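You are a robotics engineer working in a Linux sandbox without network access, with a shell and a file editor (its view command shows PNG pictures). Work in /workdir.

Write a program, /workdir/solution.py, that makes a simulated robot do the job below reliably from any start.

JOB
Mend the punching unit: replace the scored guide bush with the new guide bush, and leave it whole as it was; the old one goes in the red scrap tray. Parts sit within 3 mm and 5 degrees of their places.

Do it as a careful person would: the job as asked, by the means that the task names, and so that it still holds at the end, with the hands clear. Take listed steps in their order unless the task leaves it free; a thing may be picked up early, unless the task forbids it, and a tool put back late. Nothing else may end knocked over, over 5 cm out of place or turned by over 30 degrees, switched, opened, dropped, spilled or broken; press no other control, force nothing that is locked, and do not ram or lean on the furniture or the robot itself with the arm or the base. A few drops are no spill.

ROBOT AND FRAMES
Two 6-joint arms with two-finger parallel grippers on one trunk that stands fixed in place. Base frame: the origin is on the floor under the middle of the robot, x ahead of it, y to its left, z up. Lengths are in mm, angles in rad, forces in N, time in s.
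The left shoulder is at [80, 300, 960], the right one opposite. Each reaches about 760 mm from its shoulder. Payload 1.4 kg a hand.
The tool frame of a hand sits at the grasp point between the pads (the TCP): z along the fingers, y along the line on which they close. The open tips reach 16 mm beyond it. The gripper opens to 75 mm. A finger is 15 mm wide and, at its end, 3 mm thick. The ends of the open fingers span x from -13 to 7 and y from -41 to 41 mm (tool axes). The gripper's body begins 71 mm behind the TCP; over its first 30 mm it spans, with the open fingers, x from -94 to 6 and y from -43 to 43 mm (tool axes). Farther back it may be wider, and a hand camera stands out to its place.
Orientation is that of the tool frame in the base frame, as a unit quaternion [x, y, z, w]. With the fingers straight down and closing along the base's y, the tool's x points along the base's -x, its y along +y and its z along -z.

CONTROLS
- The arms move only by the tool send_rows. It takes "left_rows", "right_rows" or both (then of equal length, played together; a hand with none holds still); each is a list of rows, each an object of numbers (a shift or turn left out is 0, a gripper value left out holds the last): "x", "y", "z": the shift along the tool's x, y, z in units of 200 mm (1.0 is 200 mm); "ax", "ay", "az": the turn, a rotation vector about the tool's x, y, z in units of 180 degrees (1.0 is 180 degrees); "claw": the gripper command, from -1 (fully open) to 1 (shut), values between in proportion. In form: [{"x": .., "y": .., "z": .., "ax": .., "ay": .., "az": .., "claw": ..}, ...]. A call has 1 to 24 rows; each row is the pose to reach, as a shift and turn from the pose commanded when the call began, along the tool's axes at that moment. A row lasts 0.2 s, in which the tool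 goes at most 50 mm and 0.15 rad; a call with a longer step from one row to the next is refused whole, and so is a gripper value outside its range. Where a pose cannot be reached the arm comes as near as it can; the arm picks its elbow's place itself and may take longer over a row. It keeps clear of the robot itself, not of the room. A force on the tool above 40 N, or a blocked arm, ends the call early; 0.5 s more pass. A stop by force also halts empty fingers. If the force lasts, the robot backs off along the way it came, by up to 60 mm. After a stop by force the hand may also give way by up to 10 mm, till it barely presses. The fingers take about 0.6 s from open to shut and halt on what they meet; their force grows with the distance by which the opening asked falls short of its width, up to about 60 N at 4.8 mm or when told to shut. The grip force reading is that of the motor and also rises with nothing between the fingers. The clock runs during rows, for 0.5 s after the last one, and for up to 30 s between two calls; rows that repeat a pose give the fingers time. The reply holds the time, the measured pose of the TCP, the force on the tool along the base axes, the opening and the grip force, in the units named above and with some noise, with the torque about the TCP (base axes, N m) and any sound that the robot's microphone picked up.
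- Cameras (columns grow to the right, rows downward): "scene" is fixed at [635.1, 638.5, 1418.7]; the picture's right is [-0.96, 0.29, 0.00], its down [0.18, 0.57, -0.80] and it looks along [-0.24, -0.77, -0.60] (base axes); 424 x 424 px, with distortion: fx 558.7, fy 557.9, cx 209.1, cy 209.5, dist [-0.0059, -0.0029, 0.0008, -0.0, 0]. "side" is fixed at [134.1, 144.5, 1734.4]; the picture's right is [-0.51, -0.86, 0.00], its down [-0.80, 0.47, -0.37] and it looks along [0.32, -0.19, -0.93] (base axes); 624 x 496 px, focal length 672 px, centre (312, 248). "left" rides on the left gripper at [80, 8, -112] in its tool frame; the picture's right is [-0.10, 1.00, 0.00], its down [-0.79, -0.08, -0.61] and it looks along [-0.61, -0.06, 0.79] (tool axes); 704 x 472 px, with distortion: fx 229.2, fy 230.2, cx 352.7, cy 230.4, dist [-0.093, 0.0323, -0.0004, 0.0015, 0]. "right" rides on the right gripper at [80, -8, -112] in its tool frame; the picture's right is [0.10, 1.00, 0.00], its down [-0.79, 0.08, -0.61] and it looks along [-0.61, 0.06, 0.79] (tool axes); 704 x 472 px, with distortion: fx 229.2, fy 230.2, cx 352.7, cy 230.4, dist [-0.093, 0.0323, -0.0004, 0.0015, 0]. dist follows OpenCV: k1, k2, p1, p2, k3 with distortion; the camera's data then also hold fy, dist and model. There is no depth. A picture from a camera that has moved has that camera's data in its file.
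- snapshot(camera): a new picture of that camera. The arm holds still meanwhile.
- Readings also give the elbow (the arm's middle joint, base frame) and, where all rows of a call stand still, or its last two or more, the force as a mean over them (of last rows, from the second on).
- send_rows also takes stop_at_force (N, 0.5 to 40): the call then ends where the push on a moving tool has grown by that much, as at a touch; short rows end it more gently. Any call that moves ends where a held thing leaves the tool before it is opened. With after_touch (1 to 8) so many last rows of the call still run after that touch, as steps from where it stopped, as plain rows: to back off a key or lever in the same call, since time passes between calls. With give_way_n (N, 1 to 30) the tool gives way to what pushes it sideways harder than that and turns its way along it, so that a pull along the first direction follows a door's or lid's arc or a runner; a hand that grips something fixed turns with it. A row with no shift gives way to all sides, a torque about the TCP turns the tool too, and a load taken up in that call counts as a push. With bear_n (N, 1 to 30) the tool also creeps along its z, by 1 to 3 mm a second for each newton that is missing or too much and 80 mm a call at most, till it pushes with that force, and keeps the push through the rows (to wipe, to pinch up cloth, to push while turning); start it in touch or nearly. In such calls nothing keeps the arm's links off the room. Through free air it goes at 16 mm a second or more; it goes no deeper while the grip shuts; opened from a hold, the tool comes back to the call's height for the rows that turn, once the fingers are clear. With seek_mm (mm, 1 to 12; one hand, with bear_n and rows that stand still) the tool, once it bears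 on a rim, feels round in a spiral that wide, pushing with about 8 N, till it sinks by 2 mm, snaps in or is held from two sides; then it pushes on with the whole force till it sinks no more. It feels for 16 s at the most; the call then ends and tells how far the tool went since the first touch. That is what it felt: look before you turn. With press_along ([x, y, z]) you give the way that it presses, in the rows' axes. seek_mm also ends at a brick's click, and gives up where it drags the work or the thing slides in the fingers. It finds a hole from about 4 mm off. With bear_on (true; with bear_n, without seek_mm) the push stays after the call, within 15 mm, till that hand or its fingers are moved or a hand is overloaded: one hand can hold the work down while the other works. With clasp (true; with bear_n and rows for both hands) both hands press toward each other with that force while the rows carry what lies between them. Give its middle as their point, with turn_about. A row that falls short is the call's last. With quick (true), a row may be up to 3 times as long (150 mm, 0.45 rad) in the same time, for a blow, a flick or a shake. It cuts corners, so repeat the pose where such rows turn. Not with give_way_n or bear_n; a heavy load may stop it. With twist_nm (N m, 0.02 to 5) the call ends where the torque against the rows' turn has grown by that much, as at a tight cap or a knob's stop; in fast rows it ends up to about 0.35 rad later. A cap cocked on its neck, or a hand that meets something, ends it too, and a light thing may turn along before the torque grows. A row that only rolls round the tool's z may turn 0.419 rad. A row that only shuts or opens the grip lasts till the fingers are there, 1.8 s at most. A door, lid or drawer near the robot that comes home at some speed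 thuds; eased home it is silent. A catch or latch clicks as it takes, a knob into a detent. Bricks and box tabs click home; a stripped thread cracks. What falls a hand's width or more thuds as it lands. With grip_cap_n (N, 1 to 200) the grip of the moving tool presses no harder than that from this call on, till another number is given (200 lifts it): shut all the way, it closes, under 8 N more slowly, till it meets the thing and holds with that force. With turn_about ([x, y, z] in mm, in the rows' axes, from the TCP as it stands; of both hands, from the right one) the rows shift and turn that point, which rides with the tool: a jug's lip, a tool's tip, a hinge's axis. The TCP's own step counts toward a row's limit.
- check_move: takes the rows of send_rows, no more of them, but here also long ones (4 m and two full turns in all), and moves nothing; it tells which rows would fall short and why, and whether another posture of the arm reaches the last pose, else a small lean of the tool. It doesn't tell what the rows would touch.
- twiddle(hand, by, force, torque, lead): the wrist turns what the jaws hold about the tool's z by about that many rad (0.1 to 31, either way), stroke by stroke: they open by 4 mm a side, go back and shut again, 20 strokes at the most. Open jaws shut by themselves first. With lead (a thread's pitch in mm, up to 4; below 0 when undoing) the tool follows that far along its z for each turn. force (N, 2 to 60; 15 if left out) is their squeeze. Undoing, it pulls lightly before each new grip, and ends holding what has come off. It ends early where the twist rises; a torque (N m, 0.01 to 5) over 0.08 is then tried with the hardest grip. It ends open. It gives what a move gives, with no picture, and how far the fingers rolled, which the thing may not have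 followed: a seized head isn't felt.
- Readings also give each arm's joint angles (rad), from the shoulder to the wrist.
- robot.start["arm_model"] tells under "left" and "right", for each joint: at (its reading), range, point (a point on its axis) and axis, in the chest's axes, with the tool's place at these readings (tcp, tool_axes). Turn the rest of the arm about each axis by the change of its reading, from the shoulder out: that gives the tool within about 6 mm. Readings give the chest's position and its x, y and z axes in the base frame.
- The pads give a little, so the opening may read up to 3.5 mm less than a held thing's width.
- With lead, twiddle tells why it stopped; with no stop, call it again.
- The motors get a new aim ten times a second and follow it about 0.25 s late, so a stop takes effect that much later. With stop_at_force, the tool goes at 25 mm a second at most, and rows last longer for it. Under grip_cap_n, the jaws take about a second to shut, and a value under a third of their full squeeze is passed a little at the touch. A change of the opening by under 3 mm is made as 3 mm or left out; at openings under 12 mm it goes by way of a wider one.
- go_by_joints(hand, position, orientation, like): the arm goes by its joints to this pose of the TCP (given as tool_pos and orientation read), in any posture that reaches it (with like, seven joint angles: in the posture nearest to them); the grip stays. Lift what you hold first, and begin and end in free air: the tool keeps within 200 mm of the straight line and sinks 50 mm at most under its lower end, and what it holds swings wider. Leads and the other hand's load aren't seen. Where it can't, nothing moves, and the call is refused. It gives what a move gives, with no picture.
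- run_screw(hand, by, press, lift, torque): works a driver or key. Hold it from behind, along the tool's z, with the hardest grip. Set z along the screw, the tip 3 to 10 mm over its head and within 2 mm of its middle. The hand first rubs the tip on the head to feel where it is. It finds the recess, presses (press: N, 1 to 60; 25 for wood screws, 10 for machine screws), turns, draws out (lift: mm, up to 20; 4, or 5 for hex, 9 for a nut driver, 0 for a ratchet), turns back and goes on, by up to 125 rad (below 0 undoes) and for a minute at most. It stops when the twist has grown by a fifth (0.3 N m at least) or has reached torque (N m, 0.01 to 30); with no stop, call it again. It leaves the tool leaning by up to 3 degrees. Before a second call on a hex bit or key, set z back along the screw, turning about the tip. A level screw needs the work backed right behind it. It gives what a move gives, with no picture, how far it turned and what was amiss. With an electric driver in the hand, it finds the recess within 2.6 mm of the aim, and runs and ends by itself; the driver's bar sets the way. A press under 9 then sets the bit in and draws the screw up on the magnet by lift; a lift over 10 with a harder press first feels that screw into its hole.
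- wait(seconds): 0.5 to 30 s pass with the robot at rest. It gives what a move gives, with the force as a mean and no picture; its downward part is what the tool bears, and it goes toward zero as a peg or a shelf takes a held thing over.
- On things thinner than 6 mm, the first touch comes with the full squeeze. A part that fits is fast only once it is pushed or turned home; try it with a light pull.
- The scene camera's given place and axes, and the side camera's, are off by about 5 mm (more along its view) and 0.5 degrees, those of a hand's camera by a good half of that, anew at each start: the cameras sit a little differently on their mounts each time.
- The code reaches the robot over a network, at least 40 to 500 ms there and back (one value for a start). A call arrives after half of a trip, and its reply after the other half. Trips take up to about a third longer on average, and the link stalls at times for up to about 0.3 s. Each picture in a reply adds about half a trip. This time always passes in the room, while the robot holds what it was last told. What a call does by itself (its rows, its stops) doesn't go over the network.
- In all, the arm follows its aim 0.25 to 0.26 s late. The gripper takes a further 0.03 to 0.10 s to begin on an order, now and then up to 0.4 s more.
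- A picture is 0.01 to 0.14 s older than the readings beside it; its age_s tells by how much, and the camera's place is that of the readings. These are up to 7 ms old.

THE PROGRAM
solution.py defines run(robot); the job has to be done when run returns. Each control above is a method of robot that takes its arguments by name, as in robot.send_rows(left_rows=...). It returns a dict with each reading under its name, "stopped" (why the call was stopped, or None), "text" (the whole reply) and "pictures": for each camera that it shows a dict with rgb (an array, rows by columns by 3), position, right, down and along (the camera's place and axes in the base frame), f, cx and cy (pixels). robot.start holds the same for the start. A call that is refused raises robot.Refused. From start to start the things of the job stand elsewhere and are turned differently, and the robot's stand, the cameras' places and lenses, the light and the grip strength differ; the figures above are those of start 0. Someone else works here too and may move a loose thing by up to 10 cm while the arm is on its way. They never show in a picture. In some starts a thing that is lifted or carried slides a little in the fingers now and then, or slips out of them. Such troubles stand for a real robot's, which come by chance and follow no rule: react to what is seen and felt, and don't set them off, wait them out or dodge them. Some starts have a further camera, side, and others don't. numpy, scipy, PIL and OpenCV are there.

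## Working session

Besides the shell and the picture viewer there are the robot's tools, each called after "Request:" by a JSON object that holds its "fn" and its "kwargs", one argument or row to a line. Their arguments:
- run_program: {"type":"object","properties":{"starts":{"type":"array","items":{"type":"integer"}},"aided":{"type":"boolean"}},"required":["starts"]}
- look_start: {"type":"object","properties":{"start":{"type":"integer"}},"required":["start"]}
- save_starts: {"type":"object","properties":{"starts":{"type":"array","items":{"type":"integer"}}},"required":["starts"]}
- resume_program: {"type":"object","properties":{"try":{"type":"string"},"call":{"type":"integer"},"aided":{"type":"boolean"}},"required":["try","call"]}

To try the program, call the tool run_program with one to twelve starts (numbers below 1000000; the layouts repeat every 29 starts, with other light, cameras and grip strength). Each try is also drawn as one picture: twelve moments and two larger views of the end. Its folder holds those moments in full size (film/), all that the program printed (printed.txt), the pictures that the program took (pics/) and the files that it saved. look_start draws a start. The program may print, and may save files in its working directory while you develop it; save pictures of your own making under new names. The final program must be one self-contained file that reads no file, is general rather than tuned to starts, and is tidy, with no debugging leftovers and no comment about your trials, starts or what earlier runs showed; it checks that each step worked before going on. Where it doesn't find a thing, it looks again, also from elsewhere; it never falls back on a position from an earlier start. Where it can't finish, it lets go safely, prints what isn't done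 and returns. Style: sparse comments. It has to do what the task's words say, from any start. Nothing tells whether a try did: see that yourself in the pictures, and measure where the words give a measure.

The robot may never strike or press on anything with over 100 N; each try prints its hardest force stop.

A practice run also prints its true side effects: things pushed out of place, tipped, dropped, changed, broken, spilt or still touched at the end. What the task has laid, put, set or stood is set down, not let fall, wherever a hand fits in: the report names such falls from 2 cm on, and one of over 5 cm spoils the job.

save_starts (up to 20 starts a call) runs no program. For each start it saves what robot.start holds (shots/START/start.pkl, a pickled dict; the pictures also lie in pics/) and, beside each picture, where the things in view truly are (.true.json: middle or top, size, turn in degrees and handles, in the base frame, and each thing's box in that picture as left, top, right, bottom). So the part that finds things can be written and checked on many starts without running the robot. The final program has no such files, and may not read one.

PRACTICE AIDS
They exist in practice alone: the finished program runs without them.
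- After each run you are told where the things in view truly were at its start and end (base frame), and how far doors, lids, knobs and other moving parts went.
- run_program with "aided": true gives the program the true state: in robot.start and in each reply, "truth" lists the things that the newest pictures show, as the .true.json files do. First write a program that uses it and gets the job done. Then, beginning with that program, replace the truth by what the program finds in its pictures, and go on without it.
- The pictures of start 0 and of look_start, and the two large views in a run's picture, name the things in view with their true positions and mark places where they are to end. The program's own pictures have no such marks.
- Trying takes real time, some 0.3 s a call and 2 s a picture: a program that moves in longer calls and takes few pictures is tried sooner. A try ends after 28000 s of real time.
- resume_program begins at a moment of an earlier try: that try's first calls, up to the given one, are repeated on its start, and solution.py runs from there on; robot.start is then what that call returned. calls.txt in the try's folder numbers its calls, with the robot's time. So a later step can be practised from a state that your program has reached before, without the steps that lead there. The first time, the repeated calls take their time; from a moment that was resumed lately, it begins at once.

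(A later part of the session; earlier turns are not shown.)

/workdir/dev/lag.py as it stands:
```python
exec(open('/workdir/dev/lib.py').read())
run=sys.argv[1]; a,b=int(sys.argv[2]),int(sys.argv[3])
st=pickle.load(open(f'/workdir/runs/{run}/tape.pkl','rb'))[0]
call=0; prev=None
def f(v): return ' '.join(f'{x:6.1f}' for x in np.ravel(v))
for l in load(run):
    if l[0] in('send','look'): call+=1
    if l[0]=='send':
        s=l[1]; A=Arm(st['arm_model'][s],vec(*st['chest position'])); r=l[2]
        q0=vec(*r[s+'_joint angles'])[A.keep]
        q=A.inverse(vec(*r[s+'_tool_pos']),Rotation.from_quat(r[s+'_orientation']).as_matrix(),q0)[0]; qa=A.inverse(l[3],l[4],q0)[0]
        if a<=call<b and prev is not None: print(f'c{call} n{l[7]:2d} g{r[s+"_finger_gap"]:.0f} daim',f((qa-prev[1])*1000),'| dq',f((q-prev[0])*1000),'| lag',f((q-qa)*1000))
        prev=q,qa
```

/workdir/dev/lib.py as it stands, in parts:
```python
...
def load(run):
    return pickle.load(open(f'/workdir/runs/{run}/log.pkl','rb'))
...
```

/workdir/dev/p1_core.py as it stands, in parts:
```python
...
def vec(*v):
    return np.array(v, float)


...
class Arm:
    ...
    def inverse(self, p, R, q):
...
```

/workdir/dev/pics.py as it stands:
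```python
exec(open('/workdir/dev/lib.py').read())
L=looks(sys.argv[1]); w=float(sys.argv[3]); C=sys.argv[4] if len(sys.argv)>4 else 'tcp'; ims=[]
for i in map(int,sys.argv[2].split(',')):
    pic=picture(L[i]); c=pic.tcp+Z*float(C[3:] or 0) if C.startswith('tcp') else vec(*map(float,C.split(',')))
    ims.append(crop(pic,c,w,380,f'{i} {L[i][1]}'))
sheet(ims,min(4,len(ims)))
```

```bash
cd /workdir && python3 dev/lag.py 012_start0 0 200 | awk '{print}' | cut -c1-6,58-200 | awk 'NR%1==0' | head -100; python3 - <<'E'
exec(open('/workdir/dev/lib.py').read())
L=[l for l in load('012_start0') if l[0]=='send']
print(L[3][2]['text'])
print(L[3][2]['truth'][:3])
E
```

```text
c2 n 1 | dq    1.3   -2.2    4.6   -4.5    2.5    0.7 | lag    0.8   20.7   14.6   -2.6    1.0   -0.3
c4 n 1 | dq   -0.3    0.3   -0.5    0.2   -0.1   -0.3 | lag    1.3   19.5   12.6   -0.9    1.6    0.2
c5 n 1 | dq   -2.0    2.2   -3.0    2.9   -2.7   -1.4 | lag   -0.0   20.3    8.1    3.5   -0.3   -0.5
c6 n 1 | dq    0.7   -0.3   -0.3    0.6    0.2    0.7 | lag    1.4   18.5    6.3    5.7    0.6    0.9
c7 n 1 | dq    0.2    0.2    0.5   -0.7    0.1    0.2 | lag    2.3   17.2    5.3    6.5    1.4    1.8
c9 n 1 | dq   -0.2   -0.1   -0.2    0.3   -0.1   -0.2 | lag    2.8   15.5    3.6    8.3    2.0    2.3
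c10 n 7 | dq   -0.6   -0.2    3.1   -2.9   -0.2   -0.6 | lag    2.8   13.8    5.2    6.9    2.5    2.4
c11 n 7 | dq   -0.7    0.0    1.6   -1.6   -0.2   -0.6 | lag    2.9   12.3    5.3    6.8    3.0    2.4
c12 n 7 | dq    0.0   -0.9    1.9    0.9   -0.1    0.0 | lag    3.6   10.0    5.7    9.2    3.6    3.2
c14 n 7 | dq   -0.2   -0.1    0.1   -0.0   -0.1   -0.2 | lag    4.1    8.4    4.3   10.7    4.2    3.7
c15 n 7 | dq   -0.4    0.3   -0.5    0.1    0.2    1.6 | lag    4.4    7.2    2.4   12.3    5.1    6.0
c16 n 7 | dq    0.5   -0.6    0.8   -2.1   -0.0   -1.5 | lag    5.6    5.1    1.7   11.7    5.8    5.1
c17 n 7 | dq    0.3    0.4    0.5   -2.8    0.2    0.3 | lag    6.6    4.0    0.6   10.4    6.7    6.1
c19 n 7 | dq   -1.1   -1.3    9.9   -6.6   -0.2    1.0 | lag    6.2    1.1    9.0    5.3    7.2    7.8
c20 n 7 | dq   -0.1    1.3    1.1   -2.5   -0.0   -0.1 | lag    6.8    1.0    8.6    4.3    7.9    8.4
c21 n 7 | dq   -0.1    2.2   -3.1    5.0    1.7   -0.3 | lag    7.5    1.6    4.0   10.8   10.3    8.7
c22 n 7 | dq   -0.3    0.4   -0.2   -0.2   -0.1   -0.3 | lag    7.9    0.5    2.3   12.2   10.9    9.2
c24 n 7 | dq   -0.3   -1.9    3.7   -3.8    0.4    1.7 | lag    8.3   -2.9    4.5    9.9   12.0   11.6
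c25 n 7 | dq   -1.0   -1.0    6.8   -5.9   -2.6   -2.6 | lag    8.1   -5.4    9.8    5.5   10.1    9.7
c26 n 7 | dq   -2.5    0.3    4.4   -2.7   -1.2   -4.4 | lag    6.2   -6.6   12.7    4.3    9.6    6.1
c27 n 7 | dq    1.1    1.8   -2.7    3.0    1.9   -1.2 | lag    8.0   -6.3    8.5    8.8   12.2    5.5
c29 n 7 | dq   -0.7   -2.2    7.0   -6.9   -2.0   -0.3 | lag    8.1  -10.0   14.0    3.5   10.8    5.9
c30 n 7 | dq   -0.4    1.7    1.9   -1.6    2.0    1.3 | lag    8.4   -9.8   14.5    3.4   13.5    7.9
c31 n 7 | dq   -0.9    3.6   -1.5    3.7   -2.6   -0.5 | lag    8.2   -7.8   11.5    8.6   11.6    8.1
c32 n 7 | dq   -1.9   -2.0    3.8   -3.8   -0.1    0.2 | lag    7.0  -11.3   13.8    6.3   12.2    8.9
c34 n 7 | dq   -0.3    2.1   -3.6    3.8   -0.2   -0.0 | lag    7.4  -10.7    8.7   11.6   12.7    9.6
c35 n 7 | dq   -0.5    3.0   -0.5   -0.5   -0.3   -0.5 | lag    7.6   -9.2    6.8   12.6   13.1    9.8
c36 n 7 | dq   -0.1   -2.1    3.8   -5.9    0.2   -0.3 | lag    8.2  -12.8    9.1    8.1   14.0   10.1
c37 n 7 | dq   -2.0    5.1   -1.8   -1.3   -3.3   -5.6 | lag    6.8   -9.2    5.7    8.4   11.4    5.2
c39 n 7 | dq   -0.1    0.0    0.3   -0.4    0.3    1.9 | lag    7.5  -10.7    4.6    9.4   12.4    7.8
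c40 n 7 | dq   -1.2    0.6   -0.1   -0.4   -0.4   -1.2 | lag    6.9  -11.6    2.9   10.5   12.7    7.4
c41 n 7 | dq    0.1    2.3    1.6   -3.9    0.0    0.1 | lag    7.7  -10.8    3.1    8.1   13.4    8.2
c42 n 7 | dq    0.2   -0.1    7.8   -7.7    0.0    0.2 | lag    8.6  -12.4    9.4    1.9   14.2    9.0
c44 n 7 | dq   -3.1    2.1    6.2   -2.3   -4.9   -0.2 | lag    6.2  -11.8   14.0    1.1   10.0    9.5
c45 n 7 | dq    0.1    0.9    3.4   -4.2    2.0   -0.2 | lag    7.0  -12.4   15.9   -1.6   12.7   10.0
c46 n 7 | dq   -0.2   -0.1    0.1   -0.0   -0.1   -0.2 | lag    7.5  -13.9   14.5   -0.1   13.4   10.5
c47 n 0 | dq   -0.5    0.4    0.1   -0.5   -0.1   -0.5 | lag    7.0  -13.5   14.7   -0.7   13.2   10.1
c48 n 7 | dq   -0.9    1.0   -1.4    2.4   -2.6   -2.5 | lag    6.8  -14.0   11.7    3.2   11.3    8.2
c50 n 7 | dq   -0.7    0.1   -0.6    0.5   -0.2   -0.7 | lag    6.8  -15.4    9.6    5.2   11.8    8.2
c51 n 7 | dq   -0.2    4.9    1.1   -2.0   -0.3   -0.2 | lag    7.3  -12.0    9.3    4.6   12.2    8.7
c52 n 7 | dq   -0.1   -0.7    1.3   -2.6    0.1   -0.1 | lag    7.9  -14.2    9.1    3.5   13.0    9.3
c53 n 7 | dq   -0.1    0.8    7.7   -8.5   -0.0   -0.1 | lag    8.5  -14.9   15.3   -3.5   13.7    9.9
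c55 n 7 | dq   -0.2    0.0    0.4   -0.4   -0.1   -0.2 | lag    7.6  -13.4   17.2   -5.3   12.9    9.0
c56 n 7 | dq   -0.7   -0.3    0.1    0.3   -0.2   -0.7 | lag    6.2  -12.2   18.7   -6.6   12.0    7.7
c57 n 7 | dq   -0.0    1.6   -2.0    2.4   -0.1   -0.0 | lag    5.5   -9.0   18.2   -5.7   11.2    6.9
c58 n 7 | dq    0.0   -1.6    2.0   -2.4    0.1    0.0 | lag    4.8   -9.2   21.7   -9.6   10.6    6.3
c60 n 7 | dq    0.5    0.2    0.0   -0.3    0.1    0.4 | lag    4.5   -7.5   23.3  -11.4   10.0    6.0
c61 n 7 | dq   -0.8    1.3   -4.1    6.7   -2.7   -2.5 | lag    3.0   -4.7   20.7   -6.1    6.6    2.8
c62 n 7 | dq    0.8   -1.0   -0.4    1.4    0.2    0.7 | lag    3.1   -4.2   21.8   -6.3    6.2    2.8
c63 n 7 | dq    0.6   -0.5  -11.8    8.4    2.7    2.3 | lag    3.0   -3.2   11.5    0.6    8.1    4.5
c65 n 7 | dq    0.9    1.9   -2.5    2.5    0.1    0.9 | lag    3.2    0.2   10.6    1.6    7.6    4.6
c66 n 7 | dq    1.8   -0.1    1.0   -0.9    0.2   -0.3 | lag    4.3    1.6   13.0   -0.7    7.1    3.6
c67 n 7 | dq    0.1   -1.2   -0.1    1.3    0.0    0.1 | lag    3.7    1.9   14.5   -0.9    6.4    3.0
c68 n 7 | dq   -0.5   -1.2    2.2   -2.9   -0.0   -0.5 | lag    2.5    2.2   18.1   -5.3    5.7    1.8
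c70 n 7 | dq    0.4    2.1   -3.1    3.0    0.0    0.4 | lag    2.2    5.8   16.5   -3.8    5.0    1.5
c71 n 7 | dq   -0.3   -0.1   -1.9    2.0   -0.1   -0.3 | lag    1.2    7.2   16.1   -3.3    4.2    0.6
c72 n 7 | dq    1.2   -0.0    0.6    1.4   -0.1   -0.8 | lag    1.7    8.6   18.2   -3.4    3.4   -1.0
c73 n 7 | dq   -0.4   -2.0   -4.9    2.9    0.4    1.6 | lag    0.6    8.1   14.8   -2.1    3.1   -0.0
c75 n 7 | dq    0.5    0.3    0.3   -0.6   -0.1   -1.4 | lag    0.5   10.0   16.6   -4.1    2.3   -2.2
c76 n 7 | dq    0.2   -0.2   -0.9    1.1    0.1    0.2 | lag    0.0   11.3   17.2   -4.5    1.7   -2.7
c77 n 7 | dq    0.0    0.0    0.0    0.0    0.0    0.0 | lag   -0.7   12.8   18.7   -6.0    1.0   -3.4
c78 n 7 | dq    0.1    0.5   -2.1    3.7   -0.1    0.1 | lag   -1.3   14.7   18.0   -3.8    0.2   -4.0
c80 n 7 | dq    0.3   -0.7   -1.5    0.2    0.2    0.3 | lag   -1.7   15.5   18.1   -5.1   -0.3   -4.4
c81 n 7 | dq   -0.0    0.9   -2.2    5.3   -0.2   -0.0 | lag   -2.4   17.9   17.4   -1.4   -1.2   -5.1
c82 n 7 | dq    1.4   -0.4    0.0   -1.6    0.2   -0.6 | lag   -1.7   19.0   18.9   -4.4   -1.7   -6.5
c83 n 7 | dq   -0.9   -2.1    1.9   -1.8   -0.1   -0.9 | lag   -3.3   18.4   22.4   -7.7   -2.6   -8.0
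c85 n 7 | dq    1.6    0.3   -4.0    1.6    0.6    1.6 | lag   -2.4   20.2   19.9   -7.6   -2.7   -7.2
c86 n 7 | dq    0.8    0.7   -4.1    5.5    2.1    0.5 | lag   -2.3   22.3   17.3   -3.6   -1.3   -7.4
c87 n 7 | dq   -1.4   -1.5   -2.3    1.7   -2.2   -1.0 | lag   -4.4   22.4   16.5   -3.4   -4.2   -9.1
c88 n 7 | dq    0.5    0.7   -1.8    2.8    0.9    6.4 | lag   -4.6   24.6   16.3   -2.1   -4.1   -3.4
c90 n 7 | dq    0.2    0.2   -1.6    1.3    0.1    0.2 | lag   -5.1   26.4   16.2   -2.3   -4.7   -3.9
c91 n 7 | dq    0.7   -5.6   -0.8    2.6    2.1   -1.5 | lag   -5.1   22.3   16.9   -1.2   -3.3   -6.2
c92 n 7 | dq   -0.1   -0.4    0.2    0.0   -2.0    0.2 | lag   -5.8   23.4   18.6   -2.6   -6.0   -6.6
c93 n 7 | dq    1.9   -1.5   -1.4    0.7    0.3   -0.4 | lag   -4.7   23.4   18.7   -3.5   -6.3   -7.8
c95 n 7 | dq   -1.1    0.6   -6.3    3.7   -2.2   -0.8 | lag   -6.5   25.5   13.9   -1.3   -9.2   -9.2
c96 n 7 | dq    0.9    0.2   -0.7    0.5    0.3    0.9 | lag   -6.3   27.2   14.6   -2.3   -9.7   -9.0
c97 n 7 | dq    1.2   -0.9   -4.8    7.8    2.2    0.8 | lag   -5.8   27.8   11.3    4.0   -8.2   -8.9
c98 n 0 | dq    0.6   -0.8   -0.5   -0.7    0.3    0.6 | lag   -5.2   26.9   10.8    3.3   -7.9   -8.4
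c99 n 7 | dq    1.4   -7.9   -0.3    0.1    1.5    5.3 | lag   -4.5   20.6   12.1    1.9   -7.0   -3.7
c101 n.7 | dq    0.5   -0.1   -1.5    1.6   -0.1   -1.5 | lag   -4.6   22.0   12.0    2.0   -7.9   -5.9
c102 n.7 | dq   -0.0    0.1    0.3   -0.4   -0.0   -0.0 | lag   -5.3   23.6   13.8    0.1   -8.6   -6.6
c103 n.7 | dq    3.0    2.2   -6.6    4.4    0.9    2.9 | lag   -3.0   27.3    8.7    3.0   -8.4   -4.4
c104 n.7 | dq    0.6   -2.7   -3.3    1.8    0.1   -1.6 | lag   -3.1   26.1    6.9    3.3   -9.0   -6.7
c105 n.1 | dq   -0.3    0.2   -0.0    0.0    0.3    1.9 | lag   -1.3   21.8    2.4    7.8   -6.6   -2.7
c106 n.1 | dq   -0.5    2.4   -2.8    2.5   -0.6   -2.4 | lag    0.3   19.7   -4.9   14.8   -5.1   -3.0
c107 n.1 | dq   -2.1   -1.8    4.6   -7.0   -0.1   -0.3 | lag    0.3   13.5   -4.9   12.3   -3.1   -1.2
c108 n.1 | dq   -1.2    0.0    6.9   -4.7   -0.1    1.1 | lag    1.2    9.0   -2.4   12.1   -1.1    2.0
c109 n.1 | dq   -1.0    2.5    8.9   -7.5   -2.5   -0.7 | lag    2.3    6.9    1.9    9.1   -1.6    3.4
c110 n.1 | dq   -1.9   -1.7    3.3   -3.6   -0.1    0.1 | lag    2.5    0.8    0.7   10.0    0.4    5.6
c111 n.1 | dq   -1.4   -0.5    8.4   -7.7    1.6   -1.6 | lag    3.2   -4.2    4.6    6.7    4.0    6.1
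c112 n.1 | dq   -0.5    4.3   -0.7    2.4   -0.8   -2.5 | lag    4.9   -4.4   -0.6   13.6    5.3    5.8
c113 n.1 | dq   -1.3   -1.9   11.9  -13.9   -0.2   -1.3 | lag    5.6  -10.8    6.8    4.2    7.3    6.6
c114 n.1 | dq   -3.0    9.7   -1.1   -0.3    0.7   -3.0 | lag    4.7   -5.5    1.2    8.4   10.0    5.7
c115 n.1 | dq   -2.0   -1.2    5.1   -6.2   -2.5   -1.8 | lag    4.8  -11.3    1.8    6.7    9.6    6.0
clock: 99.5
left_tool_pos: [288.9, 300.2, 1049.1]
left_orientation: [0.001, 0.977, 0.001, 0.211]
left_ft_force: [0.7, -0.7, 0.2]
left_moment: [0.02, 0.05, 0.0]
left_finger_gap: 74.9
left_finger_force: 0.0
left_joint angles: [0.0, -0.349, 0.0, 1.845, 1.22, 1.573, 0.0]
left_elbow: [-10.2, 300.0, 1207.9]
right_tool_pos: [495.9, -215.0, 904.0]
right_orientation: [-0.12, 0.981, 0.019, 0.154]
right_ft_force: [-1.8, -0.1, -3.8]
right_moment: [0.0, -0.03, -0.03]
right_finger_gap: 32.3
right_finger_force: 59.5
right_joint angles: [0.192, 0.571, 0.0, 1.384, 0.874, 1.555, -0.049]
right_elbow: [220.1, -269.0, 1182.1]
right joints allow a turn about the tool's z of: [2.094, -2.094]
chest position: [0.0, 0.0, 960.0]
chest axes: [[1.0, 0.0, 0.0], [0.0, 1.0, 0.0], [0.0, 0.0, 1.0]]
[{'name': 'guide bush', 'centre': [415.0, -159.0, 767.0], 'size': [36.0, 36.0, 55.0], 'yaw': -17.0, 'tilt': 0, 'foot_top_z': [740.0, 795.0]}, {'name': 'stripper spring', 'centre': [482.0, -122.0, 849.0], 'size': [32.0, 30.0, 34.0], 'yaw': -90.0, 'tilt': 0, 'foot_top_z': [832.0, 866.0]}, {'name': 'spring collar', 'centre': [498.0, -214.0, 889.0], 'size': [34.0, 34.0, 10.0], 'yaw': -100.0, 'tilt': 1, 'foot_top_z': [884.0, 894.0]}]
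```

```bash
cd /workdir && python3 - <<'E'
exec(open('/workdir/dev/lib.py').read())
np.set_printoptions(precision=5)
A=load('012_start0')
l=[l for l in A if l[0]=='look'][0]
print({k:v for k,v in l[2]['pictures']['right'].items() if k!='rgb'})
print(l[2].keys())
np.set_printoptions(precision=1)
S=[l for l in A if l[0]=='send']
q0=None
for i,l in enumerate(S):
    r=l[2]; q=vec(*r['right_joint angles'])[[0,1,3,4,5,6]]; p=vec(*r['right_tool_pos'])
    if q0 is None: q0=q;p0=p
    print(i,' '.join(f'{x:4.0f}' for x in (q-q0)*1000),'|',' '.join(f'{x:5.1f}' for x in p-p0), end='\n' if i%2 else '      ')
E
```

```text
{'position': array([ 390.1, -249.2,  985.4]), 'right': array([-0.3285,  0.944 , -0.0309]), 'down': array([0.5269, 0.2103, 0.8235]), 'along': array([ 0.7839,  0.2542, -0.5666]), 'f': 229.2, 'cx': 352.7, 'cy': 230.4, 'fy': 230.2, 'dist': array([-0.093 ,  0.0323, -0.0004,  0.0015,  0.    ]), 'model': 'radial', 'age_s': 0.046}
dict_keys(['stopped', 'text', 'taken', 'truth', 'pictures'])
0    0    0    0    0    0    0 |   0.0   0.0   0.0      1    2    0   -2    0    2    2 |  -0.1   0.2  -0.2
2    2    0   -2    0    2    2 |   0.0   0.1  -0.2      3    0    2   -2    0    0    0 |   0.1  -0.4  -0.4
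4    0    0   -2    0    0    0 |   0.0  -0.1  -0.2      5    0    2    0    0    0    0 |   0.0   0.0  -0.4
6    0    0    0    0    0    0 |   0.0  -0.1  -0.3      7    0    0    2   -1    0    0 |  -0.1  -0.4  -1.0
8   -2    0    3   -3    0    0 |  -0.1  -0.7  -1.4      9    0    2    3    0    2    0 |  -0.8  -0.8  -1.6
10   -2    2    3    0    0    0 |  -0.8  -0.9  -1.6      11   -2    2    3   -1    0    0 |  -0.7  -1.0  -1.6
12   -2    0    3   -3    0    0 |  -0.4  -0.8  -1.5      13   -2    2    3   -5    0    0 |   0.1  -0.6  -1.7
14   -2    0   12  -10    0    0 |  -0.9  -1.2  -3.7      15   -2    2   15  -14    0    0 |  -0.7  -1.2  -4.5
16   -4    2   15  -12    0    0 |  -1.1  -1.6  -4.7      17   -4    2   15  -14    0    0 |  -1.0  -1.7  -4.8
18   -4    2   15  -14    0    0 |  -1.0  -1.8  -4.9      19   -4    2   19  -17   -2   -3 |  -1.4  -2.0  -6.2
20   -5    2   24  -21   -2   -5 |  -1.8  -3.2  -7.5      21   -5    2   26  -21   -2   -5 |  -1.9  -3.1  -7.6
22   -5    2   29  -26   -2   -5 |  -2.1  -3.1  -8.4      23   -7    2   33  -28   -2   -7 |  -2.3  -3.6  -9.6
24   -7    5   33  -26   -2   -5 |  -3.0  -3.7 -10.8      25   -9    5   33  -26   -3   -7 |  -2.9  -4.5 -10.9
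26   -9    5   33  -26   -3   -7 |  -2.9  -4.6 -10.9      27   -9    7   33  -26   -3   -7 |  -2.8  -4.8 -12.0
28   -9    7   33  -29   -3   -7 |  -2.3  -4.8 -12.0      29  -12   10   35  -33   -7  -12 |  -1.7  -5.3 -13.6
30  -12   10   35  -33   -7  -10 |  -1.7  -5.3 -13.7      31  -12   12   35  -33   -7  -12 |  -1.5  -5.8 -13.9
32  -12   16   35  -36   -7  -12 |  -1.2  -5.7 -15.2      33  -14   16   42  -43   -7  -12 |  -1.6  -5.7 -17.1
34  -16   16   49  -47  -10  -12 |  -2.9  -6.5 -19.6      35  -16   19   49  -47  -10  -14 |  -2.9  -6.8 -20.8
36  -16   19   49  -47  -10  -14 |  -2.9  -6.9 -20.8      37  -16   19   49  -47  -10  -14 |  -2.8  -7.1 -21.0
38  -17   19   50  -48  -14  -17 |  -3.0  -7.2 -21.1      39  -19   19   50  -48  -14  -17 |  -2.9  -7.5 -21.0
40  -19   24   50  -48  -14  -17 |  -3.1  -7.6 -23.3      41  -19   24   50  -50  -14  -17 |  -2.8  -7.6 -23.3
42  -19   24   61  -61  -14  -17 |  -3.1  -7.7 -25.5      43  -19   24   61  -61  -14  -17 |  -3.1  -7.8 -25.6
44  -19   24   61  -61  -14  -17 |  -3.1  -8.1 -25.5      45  -19   24   59  -59  -14  -17 |  -3.2  -8.1 -25.7
46  -19   24   59  -59  -14  -17 |  -3.1  -8.1 -25.5      47  -19   24   59  -59  -14  -17 |  -3.1  -7.9 -25.6
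48  -19   24   57  -55  -14  -17 |  -3.6  -8.0 -25.2      49  -19   24   56  -52  -14  -17 |  -3.8  -7.7 -24.7
50  -17   24   43  -43  -12  -17 |  -2.3  -7.5 -21.5      51  -17   24   43  -43  -12  -17 |  -2.4  -7.1 -21.7
52  -16   26   43  -43  -12  -16 |  -2.6  -6.4 -21.9      53  -16   24   43  -43  -12  -16 |  -2.8  -6.4 -21.4
54  -16   24   43  -43  -12  -17 |  -2.6  -6.6 -21.4      55  -16   24   43  -43  -12  -17 |  -2.6  -6.4 -21.5
56  -16   24   43  -41  -12  -17 |  -2.5  -6.5 -21.0      57  -16   24   42  -40  -12  -16 |  -3.1  -6.1 -21.2
58  -16   23   36  -36  -12  -17 |  -2.2  -6.1 -19.1      59  -16   24   36  -34  -12  -16 |  -2.2  -5.9 -19.3
60  -14   24   35  -34  -12  -16 |  -2.2  -5.8 -19.0      61  -14   24   35  -34  -12  -16 |  -2.2  -5.8 -19.0
62  -14   24   33  -31  -12  -16 |  -2.5  -5.8 -18.7      63  -14   24   31  -29  -12  -16 |  -2.1  -5.6 -18.0
64  -14   23   29  -26  -12  -16 |  -2.8  -5.7 -17.9      65  -12   23   29  -28  -12  -16 |  -2.5  -5.1 -17.7
66  -14   23   29  -26  -12  -17 |  -2.4  -5.5 -17.3      67  -12   23   26  -26  -12  -16 |  -1.8  -4.7 -16.4
68  -12   23   22  -21  -10  -16 |  -2.0  -4.7 -15.7      69  -12   21   21  -19  -12  -16 |  -1.6  -4.9 -14.5
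70  -12   21   19  -17  -10  -10 |  -1.9  -4.6 -14.4      71  -12   21   19  -17  -10  -10 |  -1.8  -4.5 -14.1
72  -12   16   19  -15  -10  -12 |  -1.8  -4.6 -11.6      73  -10   16   19  -15  -10  -12 |  -1.9  -4.3 -11.5
74   -9   16   14  -12  -10  -12 |  -1.7  -3.5 -10.5      75   -9   16   10   -8  -10  -12 |  -0.8  -3.5  -9.1
76   -9   14   10   -8  -10  -10 |  -0.8  -3.1  -9.0      77   -9   14    3   -1  -10  -10 |  -1.3  -3.0  -7.5
78   -7   14    2   -1  -10  -10 |  -1.0  -2.7  -7.0      79   -7    7    2   -1   -9   -7 |  -0.6  -2.0  -3.6
80   -5    5    2   -1   -9   -7 |  -0.6  -1.8  -3.2      81   -5    5    2   -1   -9   -7 |  -0.6  -1.8  -3.3
82   -2    5   -2    2   -7   -3 |  -0.2  -0.4  -2.5      83   -4    5   -9    6   -7   -5 |   0.4  -0.1  -0.5
84   -4    5   -7    6   -7   -5 |   0.4  -0.2  -0.6      85   -4    5   -7    6   -9   -5 |   0.5  -0.4  -0.9
86   -5    5   -5    0   -9   -5 |   1.2  -1.2  -1.2      87   -7    5    2   -3   -9   -5 |   0.5  -1.8  -3.0
88   -7    7   12  -14   -9   -5 |  -0.3  -2.0  -6.3      89   -9    7   12  -14  -10   -5 |  -0.1  -2.8  -6.4
90  -10    7   21  -22  -10   -5 |  -0.4  -3.8  -8.3      91  -10   10   22  -22  -10  -10 |  -1.0  -4.1 -10.0
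92  -12   10   29  -31  -10  -10 |  -0.8  -4.7 -12.1      93  -16   17   33  -36  -12  -16 |  -0.8  -6.3 -15.9
94  -17   17   36  -40  -12  -16 |  -0.6  -6.8 -16.6      
```

```bash
cd /workdir && python3 dev/show.py 011_start0 0 6; python3 dev/show.py 010_start0 6 16; python3 dev/pics.py 010_start0 9,10,11,12 170 tcp-35
```

```text
0 c4 touch 0.99/254 tcp(13.6 -92.6 119.0) g32.3 part(19.5 -90.9 21.3) tilt(-1.3 -0.6) err(0.6 -0.2 -0.7) T1 held 0.59 126 (6.9 2.3 -0.6) (1.1 -3.9 0.0)
1 c7 stirred 0.99/253 tcp(16.2 -95.3 116.7) g32.3 part(23.0 -94.4 19.1) tilt(-1.8 -0.1) err(0.3 -0.1 -1.0) T12 held 0.62 131 (10.5 4.2 1.2) (2.8 -7.2 0.2)
2 c13 touch 0.99/254 tcp(7.6 -93.1 122.2) g32.3 part(14.1 -92.0 24.6) tilt(-1.7 -0.2) err(-0.3 0.1 -0.5) T12 held 0.64 147 (7.2 2.4 6.3) (2.2 -6.7 0.1)
3 c16 stirred 0.99/255 tcp(6.5 -93.5 115.9) g32.0 part(12.7 -93.2 18.3) tilt(-1.5 0.3) err(-0.5 -0.3 -0.8) T19 held 0.61 128 (17.8 4.4 0.5) (2.8 -11.2 0.2)
4 c21 touch 0.99/255 tcp(7.8 -90.4 118.1) g32.0 part(13.3 -89.2 20.4) tilt(-1.1 -0.3) err(-0.3 -0.1 -0.6) T19 held 0.55 115 (18.7 4.6 0.7) (2.9 -11.9 0.1)
5 c24 stirred 0.99/255 tcp(7.7 -91.2 112.7) g32.0 part(13.4 -90.7 15.0) tilt(-1.1 0.1) err(-0.3 -0.0 -1.0) T19 held 0.6 122 (18.3 4.7 0.5) (3.0 -11.5 0.2)
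6 c14 around 0.98/255 tcp(-3.4 -1.7 143.8) g55.1 
7 c16 gripped 0.98/259 tcp(-3.4 -1.6 143.8) g32.3 
8 c18 lift 0.93/246 tcp(-3.7 -2.4 189.9) g32.3 part(-2.2 -1.5 92.1) tilt(1.2 0.3) err(0.6 -0.6 -0.9) T1 held 0.9 170 (0.4 0.2 1.1) (0.3 -0.8 -0.0)
9 c20 lift 0.91/241 tcp(-5.1 -4.1 244.7) g32.3 part(-3.6 -2.8 146.8) tilt(1.2 0.1) err(0.2 -1.2 -1.2) T1 held 0.89 210 (1.0 0.4 0.3) (0.2 -0.6 -0.0)
10 c22 over 0.97/249 tcp(7.2 -92.7 146.2) g32.3 part(8.5 -92.8 48.3) tilt(1.4 0.5) err(0.6 0.4 -0.7) T1 held 0.91 214 (1.1 0.4 0.4) (0.3 -0.7 0.0)|seek 0.75 0.64 145 (14.4 -91.6 -0.2)
11 c26 hold 0.98/252 tcp(10.3 -93.5 135.6) g32.3 part(14.1 -93.0 37.9) tilt(-0.0 0.2) err(0.0 0.7 -0.1) T0 held 0.88 209 (1.1 0.4 0.4) (0.2 -0.8 0.0)|seek 0.8 0.66 142 (14.3 -91.6 -0.2)
12 c30 hold 0.99/253 tcp(8.4 -92.5 137.8) g32.3 part(11.9 -92.2 40.0) tilt(0.1 0.3) err(0.1 -0.4 -0.0) T0 held 0.89 212 (1.2 0.4 0.5) (0.3 -0.8 0.0)|seek 0.78 0.65 142 (14.1 -91.9 -0.2)
13 c34 hold 0.97/248 tcp(10.4 -92.2 138.9) g32.3 part(14.0 -91.3 41.1) tilt(0.1 -0.1) err(0.1 0.0 0.1) T0 held 0.88 208 (0.9 0.2 0.4) (0.1 -0.6 0.0)|seek 0.79 0.67 144 (14.2 -91.9 -0.2)
14 c37 in 0.99/254 tcp(12.5 -91.9 114.7) g32.3 part(18.4 -90.4 17.0) tilt(-1.3 -0.5) err(0.5 0.4 0.0) T1 held 0.6 125 (7.4 2.5 -1.1) (1.1 -3.8 0.0)
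15 c40 down 0.98/239 tcp(13.4 -91.3 66.7) g32.3 part(19.4 -89.7 -30.9) tilt(-1.3 -0.5) err(0.4 0.0 0.0) T1 held 0.46 72 (5.3 1.6 -0.8) (0.7 -2.7 0.0)
   plan spring (0.8 18.0 23.0)
```

View /tmp/v.png

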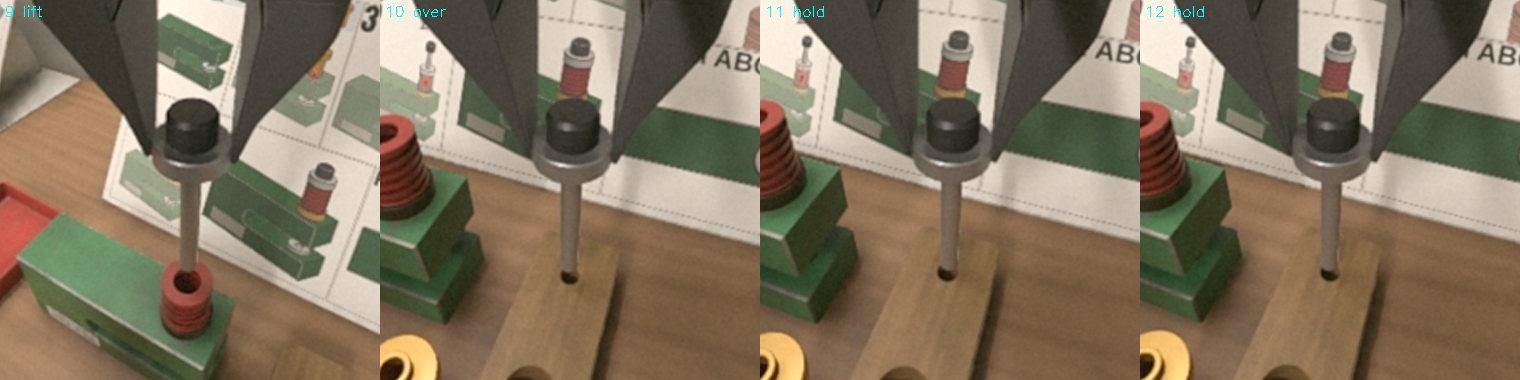

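```bash
cd /workdir && cat > dev/lag.py <<'E'
exec(open('/workdir/dev/lib.py').read())
run=sys.argv[1]; a,b=int(sys.argv[2]),int(sys.argv[3])
st=pickle.load(open(f'/workdir/runs/{run}/tape.pkl','rb'))[0]
call=0; prev=None
def f(v): return ' '.join(f'{x:4.0f}' for x in np.ravel(v))
for l in load(run):
    if l[0] in('send','look'): call+=1
    if l[0]=='send':
        s=l[1]; A=Arm(st['arm_model'][s],vec(*st['chest position'])); r=l[2]
        q=vec(*r[s+'_joint angles'])[A.keep]; qa=A.inverse(l[3],l[4],q)[0]
        if a<=call<b and prev is not None: print(f'c{call} n{l[7]:2d} g{r[s+"_finger_gap"]:.0f} daim',f((qa-prev[1])*1000),'| dq',f((q-prev[0])*1000),'| lag',f((q-qa)*1000),'| q',q[1:4].round(2).tolist())
        prev=q,qa
E
python3 dev/lag.py 010_start0 5 42; python3 dev/lag.py 011_start0 0 22;  python3 dev/lag.py 012_start0 0 200 | awk 'NR%8==0'
```

```text
c5 n 9 g75 daim  404  419 -302   57   -0   -0 | dq  398  396 -283   49    2    2 | lag   -4   -7    5   -4    7    7 | q [0.06, 1.55, 1.26]
c7 n10 g55 daim   13  540 -143 -463    1  -14 | dq   15  529 -133 -446   -4  -10 | lag   -2  -18   15   13    2   11 | q [0.59, 1.42, 0.82]
c9 n19 g55 daim  -13   14  -73   66   -9  -13 | dq  -10   35  -87   55  -12  -20 | lag    1    3    0    2   -1    4 | q [0.62, 1.33, 0.87]
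c11 n18 g55 daim   -6   -3    0   -3   -0   -4 | dq   -7   -2   -4   -3    2   -3 | lag    1    4   -4    2    2    5 | q [0.62, 1.33, 0.87]
c13 n 6 g55 daim   -0    5   58  -63   -0   -0 | dq    2    0   49  -51    0    0 | lag    3   -1  -13   14    2    5 | q [0.62, 1.38, 0.82]
c15 n 3 g32 daim    0    0    0    0    0    0 | dq    0    0    0    0    0    0 | lag    3   -1  -13   14    2    5 | q [0.62, 1.38, 0.82]
c17 n 9 g32 daim    1  -18 -220  236    0   -2 | dq   -2   -1 -190  211   -2   -4 | lag   -0   17   17  -11   -0    2 | q [0.62, 1.18, 1.03]
c19 n 7 g32 daim   -2   58 -273  237   -0   -3 | dq   -2   26 -260  236    0   -3 | lag   -1  -15   31  -12    0    2 | q [0.65, 0.92, 1.27]
c21 n10 g32 daim -202 -104  555 -470    1  -13 | dq -201  -74  517 -440    4  -11 | lag    0   15   -8   18    3    4 | q [0.57, 1.44, 0.83]
c23 n18 g32 daim   -3    6   29  -37   -6   -4 | dq   -3   -1   36  -45  -11   -8 | lag    1    8   -0    9   -2   -1 | q [0.57, 1.48, 0.78]
c24 n18 g32 daim    2    1    2  -16    6    7 | dq    2    1    7  -16    7    7 | lag    1    9    4   10   -0   -0 | q [0.57, 1.48, 0.77]
c25 n18 g32 daim    0   -2   -1   -2   -1    0 | dq    1   -1    7  -12    0   -2 | lag    2   10   12    0    1   -3 | q [0.57, 1.49, 0.75]
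c27 n18 g32 daim    2    1   -6    6   -1    2 | dq    2    0   -7   10    0    7 | lag    2    8   11    4    2    2 | q [0.57, 1.48, 0.76]
c28 n18 g32 daim   -1    0   -5    1   -1   -4 | dq   -2    1   -7    2   -5   -4 | lag    1    9    9    5   -2    2 | q [0.57, 1.48, 0.77]
c29 n18 g32 daim    1   -1    3   -1    3   -0 | dq    0   -7   11   -2    7   -3 | lag    0    3   17    4    2   -1 | q [0.56, 1.49, 0.76]
c31 n18 g32 daim   -2    4   -6    0   -3    1 | dq   -5    9  -16   -3   -7   -2 | lag   -2    8    7    1   -2   -4 | q [0.57, 1.47, 0.76]
c32 n18 g32 daim    4   -1    6    5    4    2 | dq    9    0    4   12    7    9 | lag    3    9    5    8    2    3 | q [0.57, 1.48, 0.77]
c33 n18 g32 daim   -3   -1    2   -6   -4   -4 | dq   -5   -2    1   -5   -7   -7 | lag    1    8    5    9   -1   -1 | q [0.57, 1.48, 0.77]
c35 n 6 g32 daim   -0   28   83 -110   -0   -0 | dq    0    7   67 -100    0    0 | lag    1  -12  -11   19   -1   -1 | q [0.58, 1.54, 0.67]
c36 n 2 g32 daim    0    7   10  -17    0    0 | dq   -2    6   15  -19    0    0 | lag   -1  -13   -6   17   -1   -1 | q [0.58, 1.56, 0.65]
c38 n10 g32 daim    0   95  102 -197    0    0 | dq    2   80   77 -153    0    0 | lag    1  -28  -31   61   -1   -1 | q [0.66, 1.64, 0.5]
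c39 n 3 g32 daim   -0   16    8  -24   -0   -0 | dq    1    0    2   -4    0    0 | lag    2  -44  -37   82   -1   -1 | q [0.66, 1.64, 0.49]
c41 n 3 g32 daim    1  -37  -66  103   -0   -1 | dq    0   -4  -11   23    0    0 | lag    1  -12   18    2   -1    1 | q [0.66, 1.63, 0.52]
c2 n 9 g32 daim   -0   21   71  -92   -0   -0 | dq   -2    2   59  -84    0    0 | lag   -1  -13   -4   13   -3   -2 | q [0.57, 1.54, 0.68]
c3 n 2 g32 daim   -0    6   11  -17    0   -0 | dq   -2    7    7  -14   -2    0 | lag   -3  -12   -8   16   -5   -2 | q [0.58, 1.55, 0.66]
c5 n24 g32 daim    0   -0    0   58    0    0 | dq    2    4    7   -2    5   -2 | lag   -1   -8   -1  -44   -0   -4 | q [0.58, 1.55, 0.66]
c6 n19 g32 daim   -0    0   -0  -58   -0    0 | dq   -2    0   -3  -12    7    3 | lag   -3   -8   -4    2    7   -1 | q [0.58, 1.55, 0.65]
c8 n 6 g32 daim   -2  -39  -86   96   10   -1 | dq    0   -2  -70   98    0   -1 | lag   -1   29   12    4   -3   -2 | q [0.58, 1.48, 0.75]
c9 n19 g32 daim    8  -11   39    6   -1    4 | dq    7  -24   31    7    0    5 | lag   -2   16    5    5   -2   -0 | q [0.56, 1.51, 0.76]
c10 n18 g32 daim    1   -9    2   -2   -2   -0 | dq    0  -11    4   -2    0   -2 | lag   -2   14    7    4    0   -2 | q [0.55, 1.52, 0.75]
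c11 n 9 g32 daim    0   21   71  -92    0    0 | dq    2    2   59  -80    0    0 | lag   -0   -4   -5   16    0   -2 | q [0.55, 1.57, 0.67]
c12 n 2 g32 daim    0    6   11  -17    0    0 | dq    0    0    9  -20    0    0 | lag   -0  -11   -7   13    0   -2 | q [0.55, 1.58, 0.65]
c14 n24 g32 daim   -0    0   -0   58   -0   -0 | dq    2    9    7    9  -10    2 | lag    2   -2   -0  -35  -10   -0 | q [0.56, 1.59, 0.66]
c15 n19 g32 daim   -0   -0    0  -58    0   -0 | dq    0   -2    5  -22   17    2 | lag    2   -4    5    1    7    2 | q [0.56, 1.6, 0.64]
c17 n 5 g32 daim    1  -45  -80   99    8    3 | dq    0  -16  -63   90    2    0 | lag    0   25   22   -8    1   -2 | q [0.54, 1.53, 0.73]
c18 n18 g32 daim    2   29  -20   17   -8    3 | dq    1   12  -35   33  -10    5 | lag   -1    8    7    8   -0   -0 | q [0.55, 1.5, 0.76]
c19 n10 g32 daim    0   23   76  -99    0    0 | dq    0    9   67  -92    0    0 | lag   -1   -6   -2   15   -0   -0 | q [0.56, 1.56, 0.67]
c20 n 2 g32 daim   -0    6   10  -15   -0   -0 | dq    0    5    9  -14    0    0 | lag   -1   -6   -3   16   -0   -0 | q [0.57, 1.57, 0.66]
c11 n 1 g32 daim   -1    2    1   -1   -1   -1 | dq   -2    0    1   -2    0    0 | lag    2   11    7    5    4    3 | q [0.57, 1.39, 0.87]
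c21 n 1 g32 daim   -1    1    1   -1   -1   -1 | dq   -2    0    0    2    0    0 | lag    6    1    7    8    9    9 | q [0.57, 1.4, 0.86]
c31 n 1 g32 daim   -1    1    2   -2   -1   -1 | dq    0    3    0    2    0    2 | lag    8   -8   13    6   13   10 | q [0.57, 1.42, 0.85]
c41 n 1 g32 daim   -1    1    2   -2   -1   -1 | dq    0    4    0   -3    0    0 | lag    9   -9    3    8   13    8 | q [0.58, 1.42, 0.84]
c51 n 1 g32 daim   -1    1    2   -1   -1   -1 | dq    0    5    0    0    0    0 | lag    7  -12    7    7   11    8 | q [0.59, 1.44, 0.83]
c61 n 1 g32 daim    1   -1   -2    2    1    1 | dq    0    0   -2    4    0    0 | lag    4   -6   20   -6    9    5 | q [0.59, 1.44, 0.82]
c71 n 1 g32 daim    1   -1   -1    1    1    1 | dq    0    0    0    2    0    0 | lag    1    6   18   -4    5   -0 | q [0.59, 1.43, 0.83]
c81 n 1 g32 daim    1   -1   -2    2    1    1 | dq    0   -1   -2    3    0    0 | lag   -2   17   16   -1   -1   -5 | q [0.59, 1.42, 0.85]
c91 n 1 g32 daim    1   -1   -2    2    1    1 | dq    0   -5    0    2    0   -2 | lag   -6   22   18   -2   -4   -6 | q [0.58, 1.4, 0.86]
c101 n 1 g32 daim    1   -2   -1    1    1    1 | dq    2   -2    0    0    0    0 | lag   -4   22   12    1   -8   -6 | q [0.57, 1.39, 0.87]
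c109 n 1 g32 daim   -2    4    5   -5   -2   -2 | dq    0    2   10  -11    0    0 | lag    3    6    4    6    0    4 | q [0.58, 1.4, 0.86]
```

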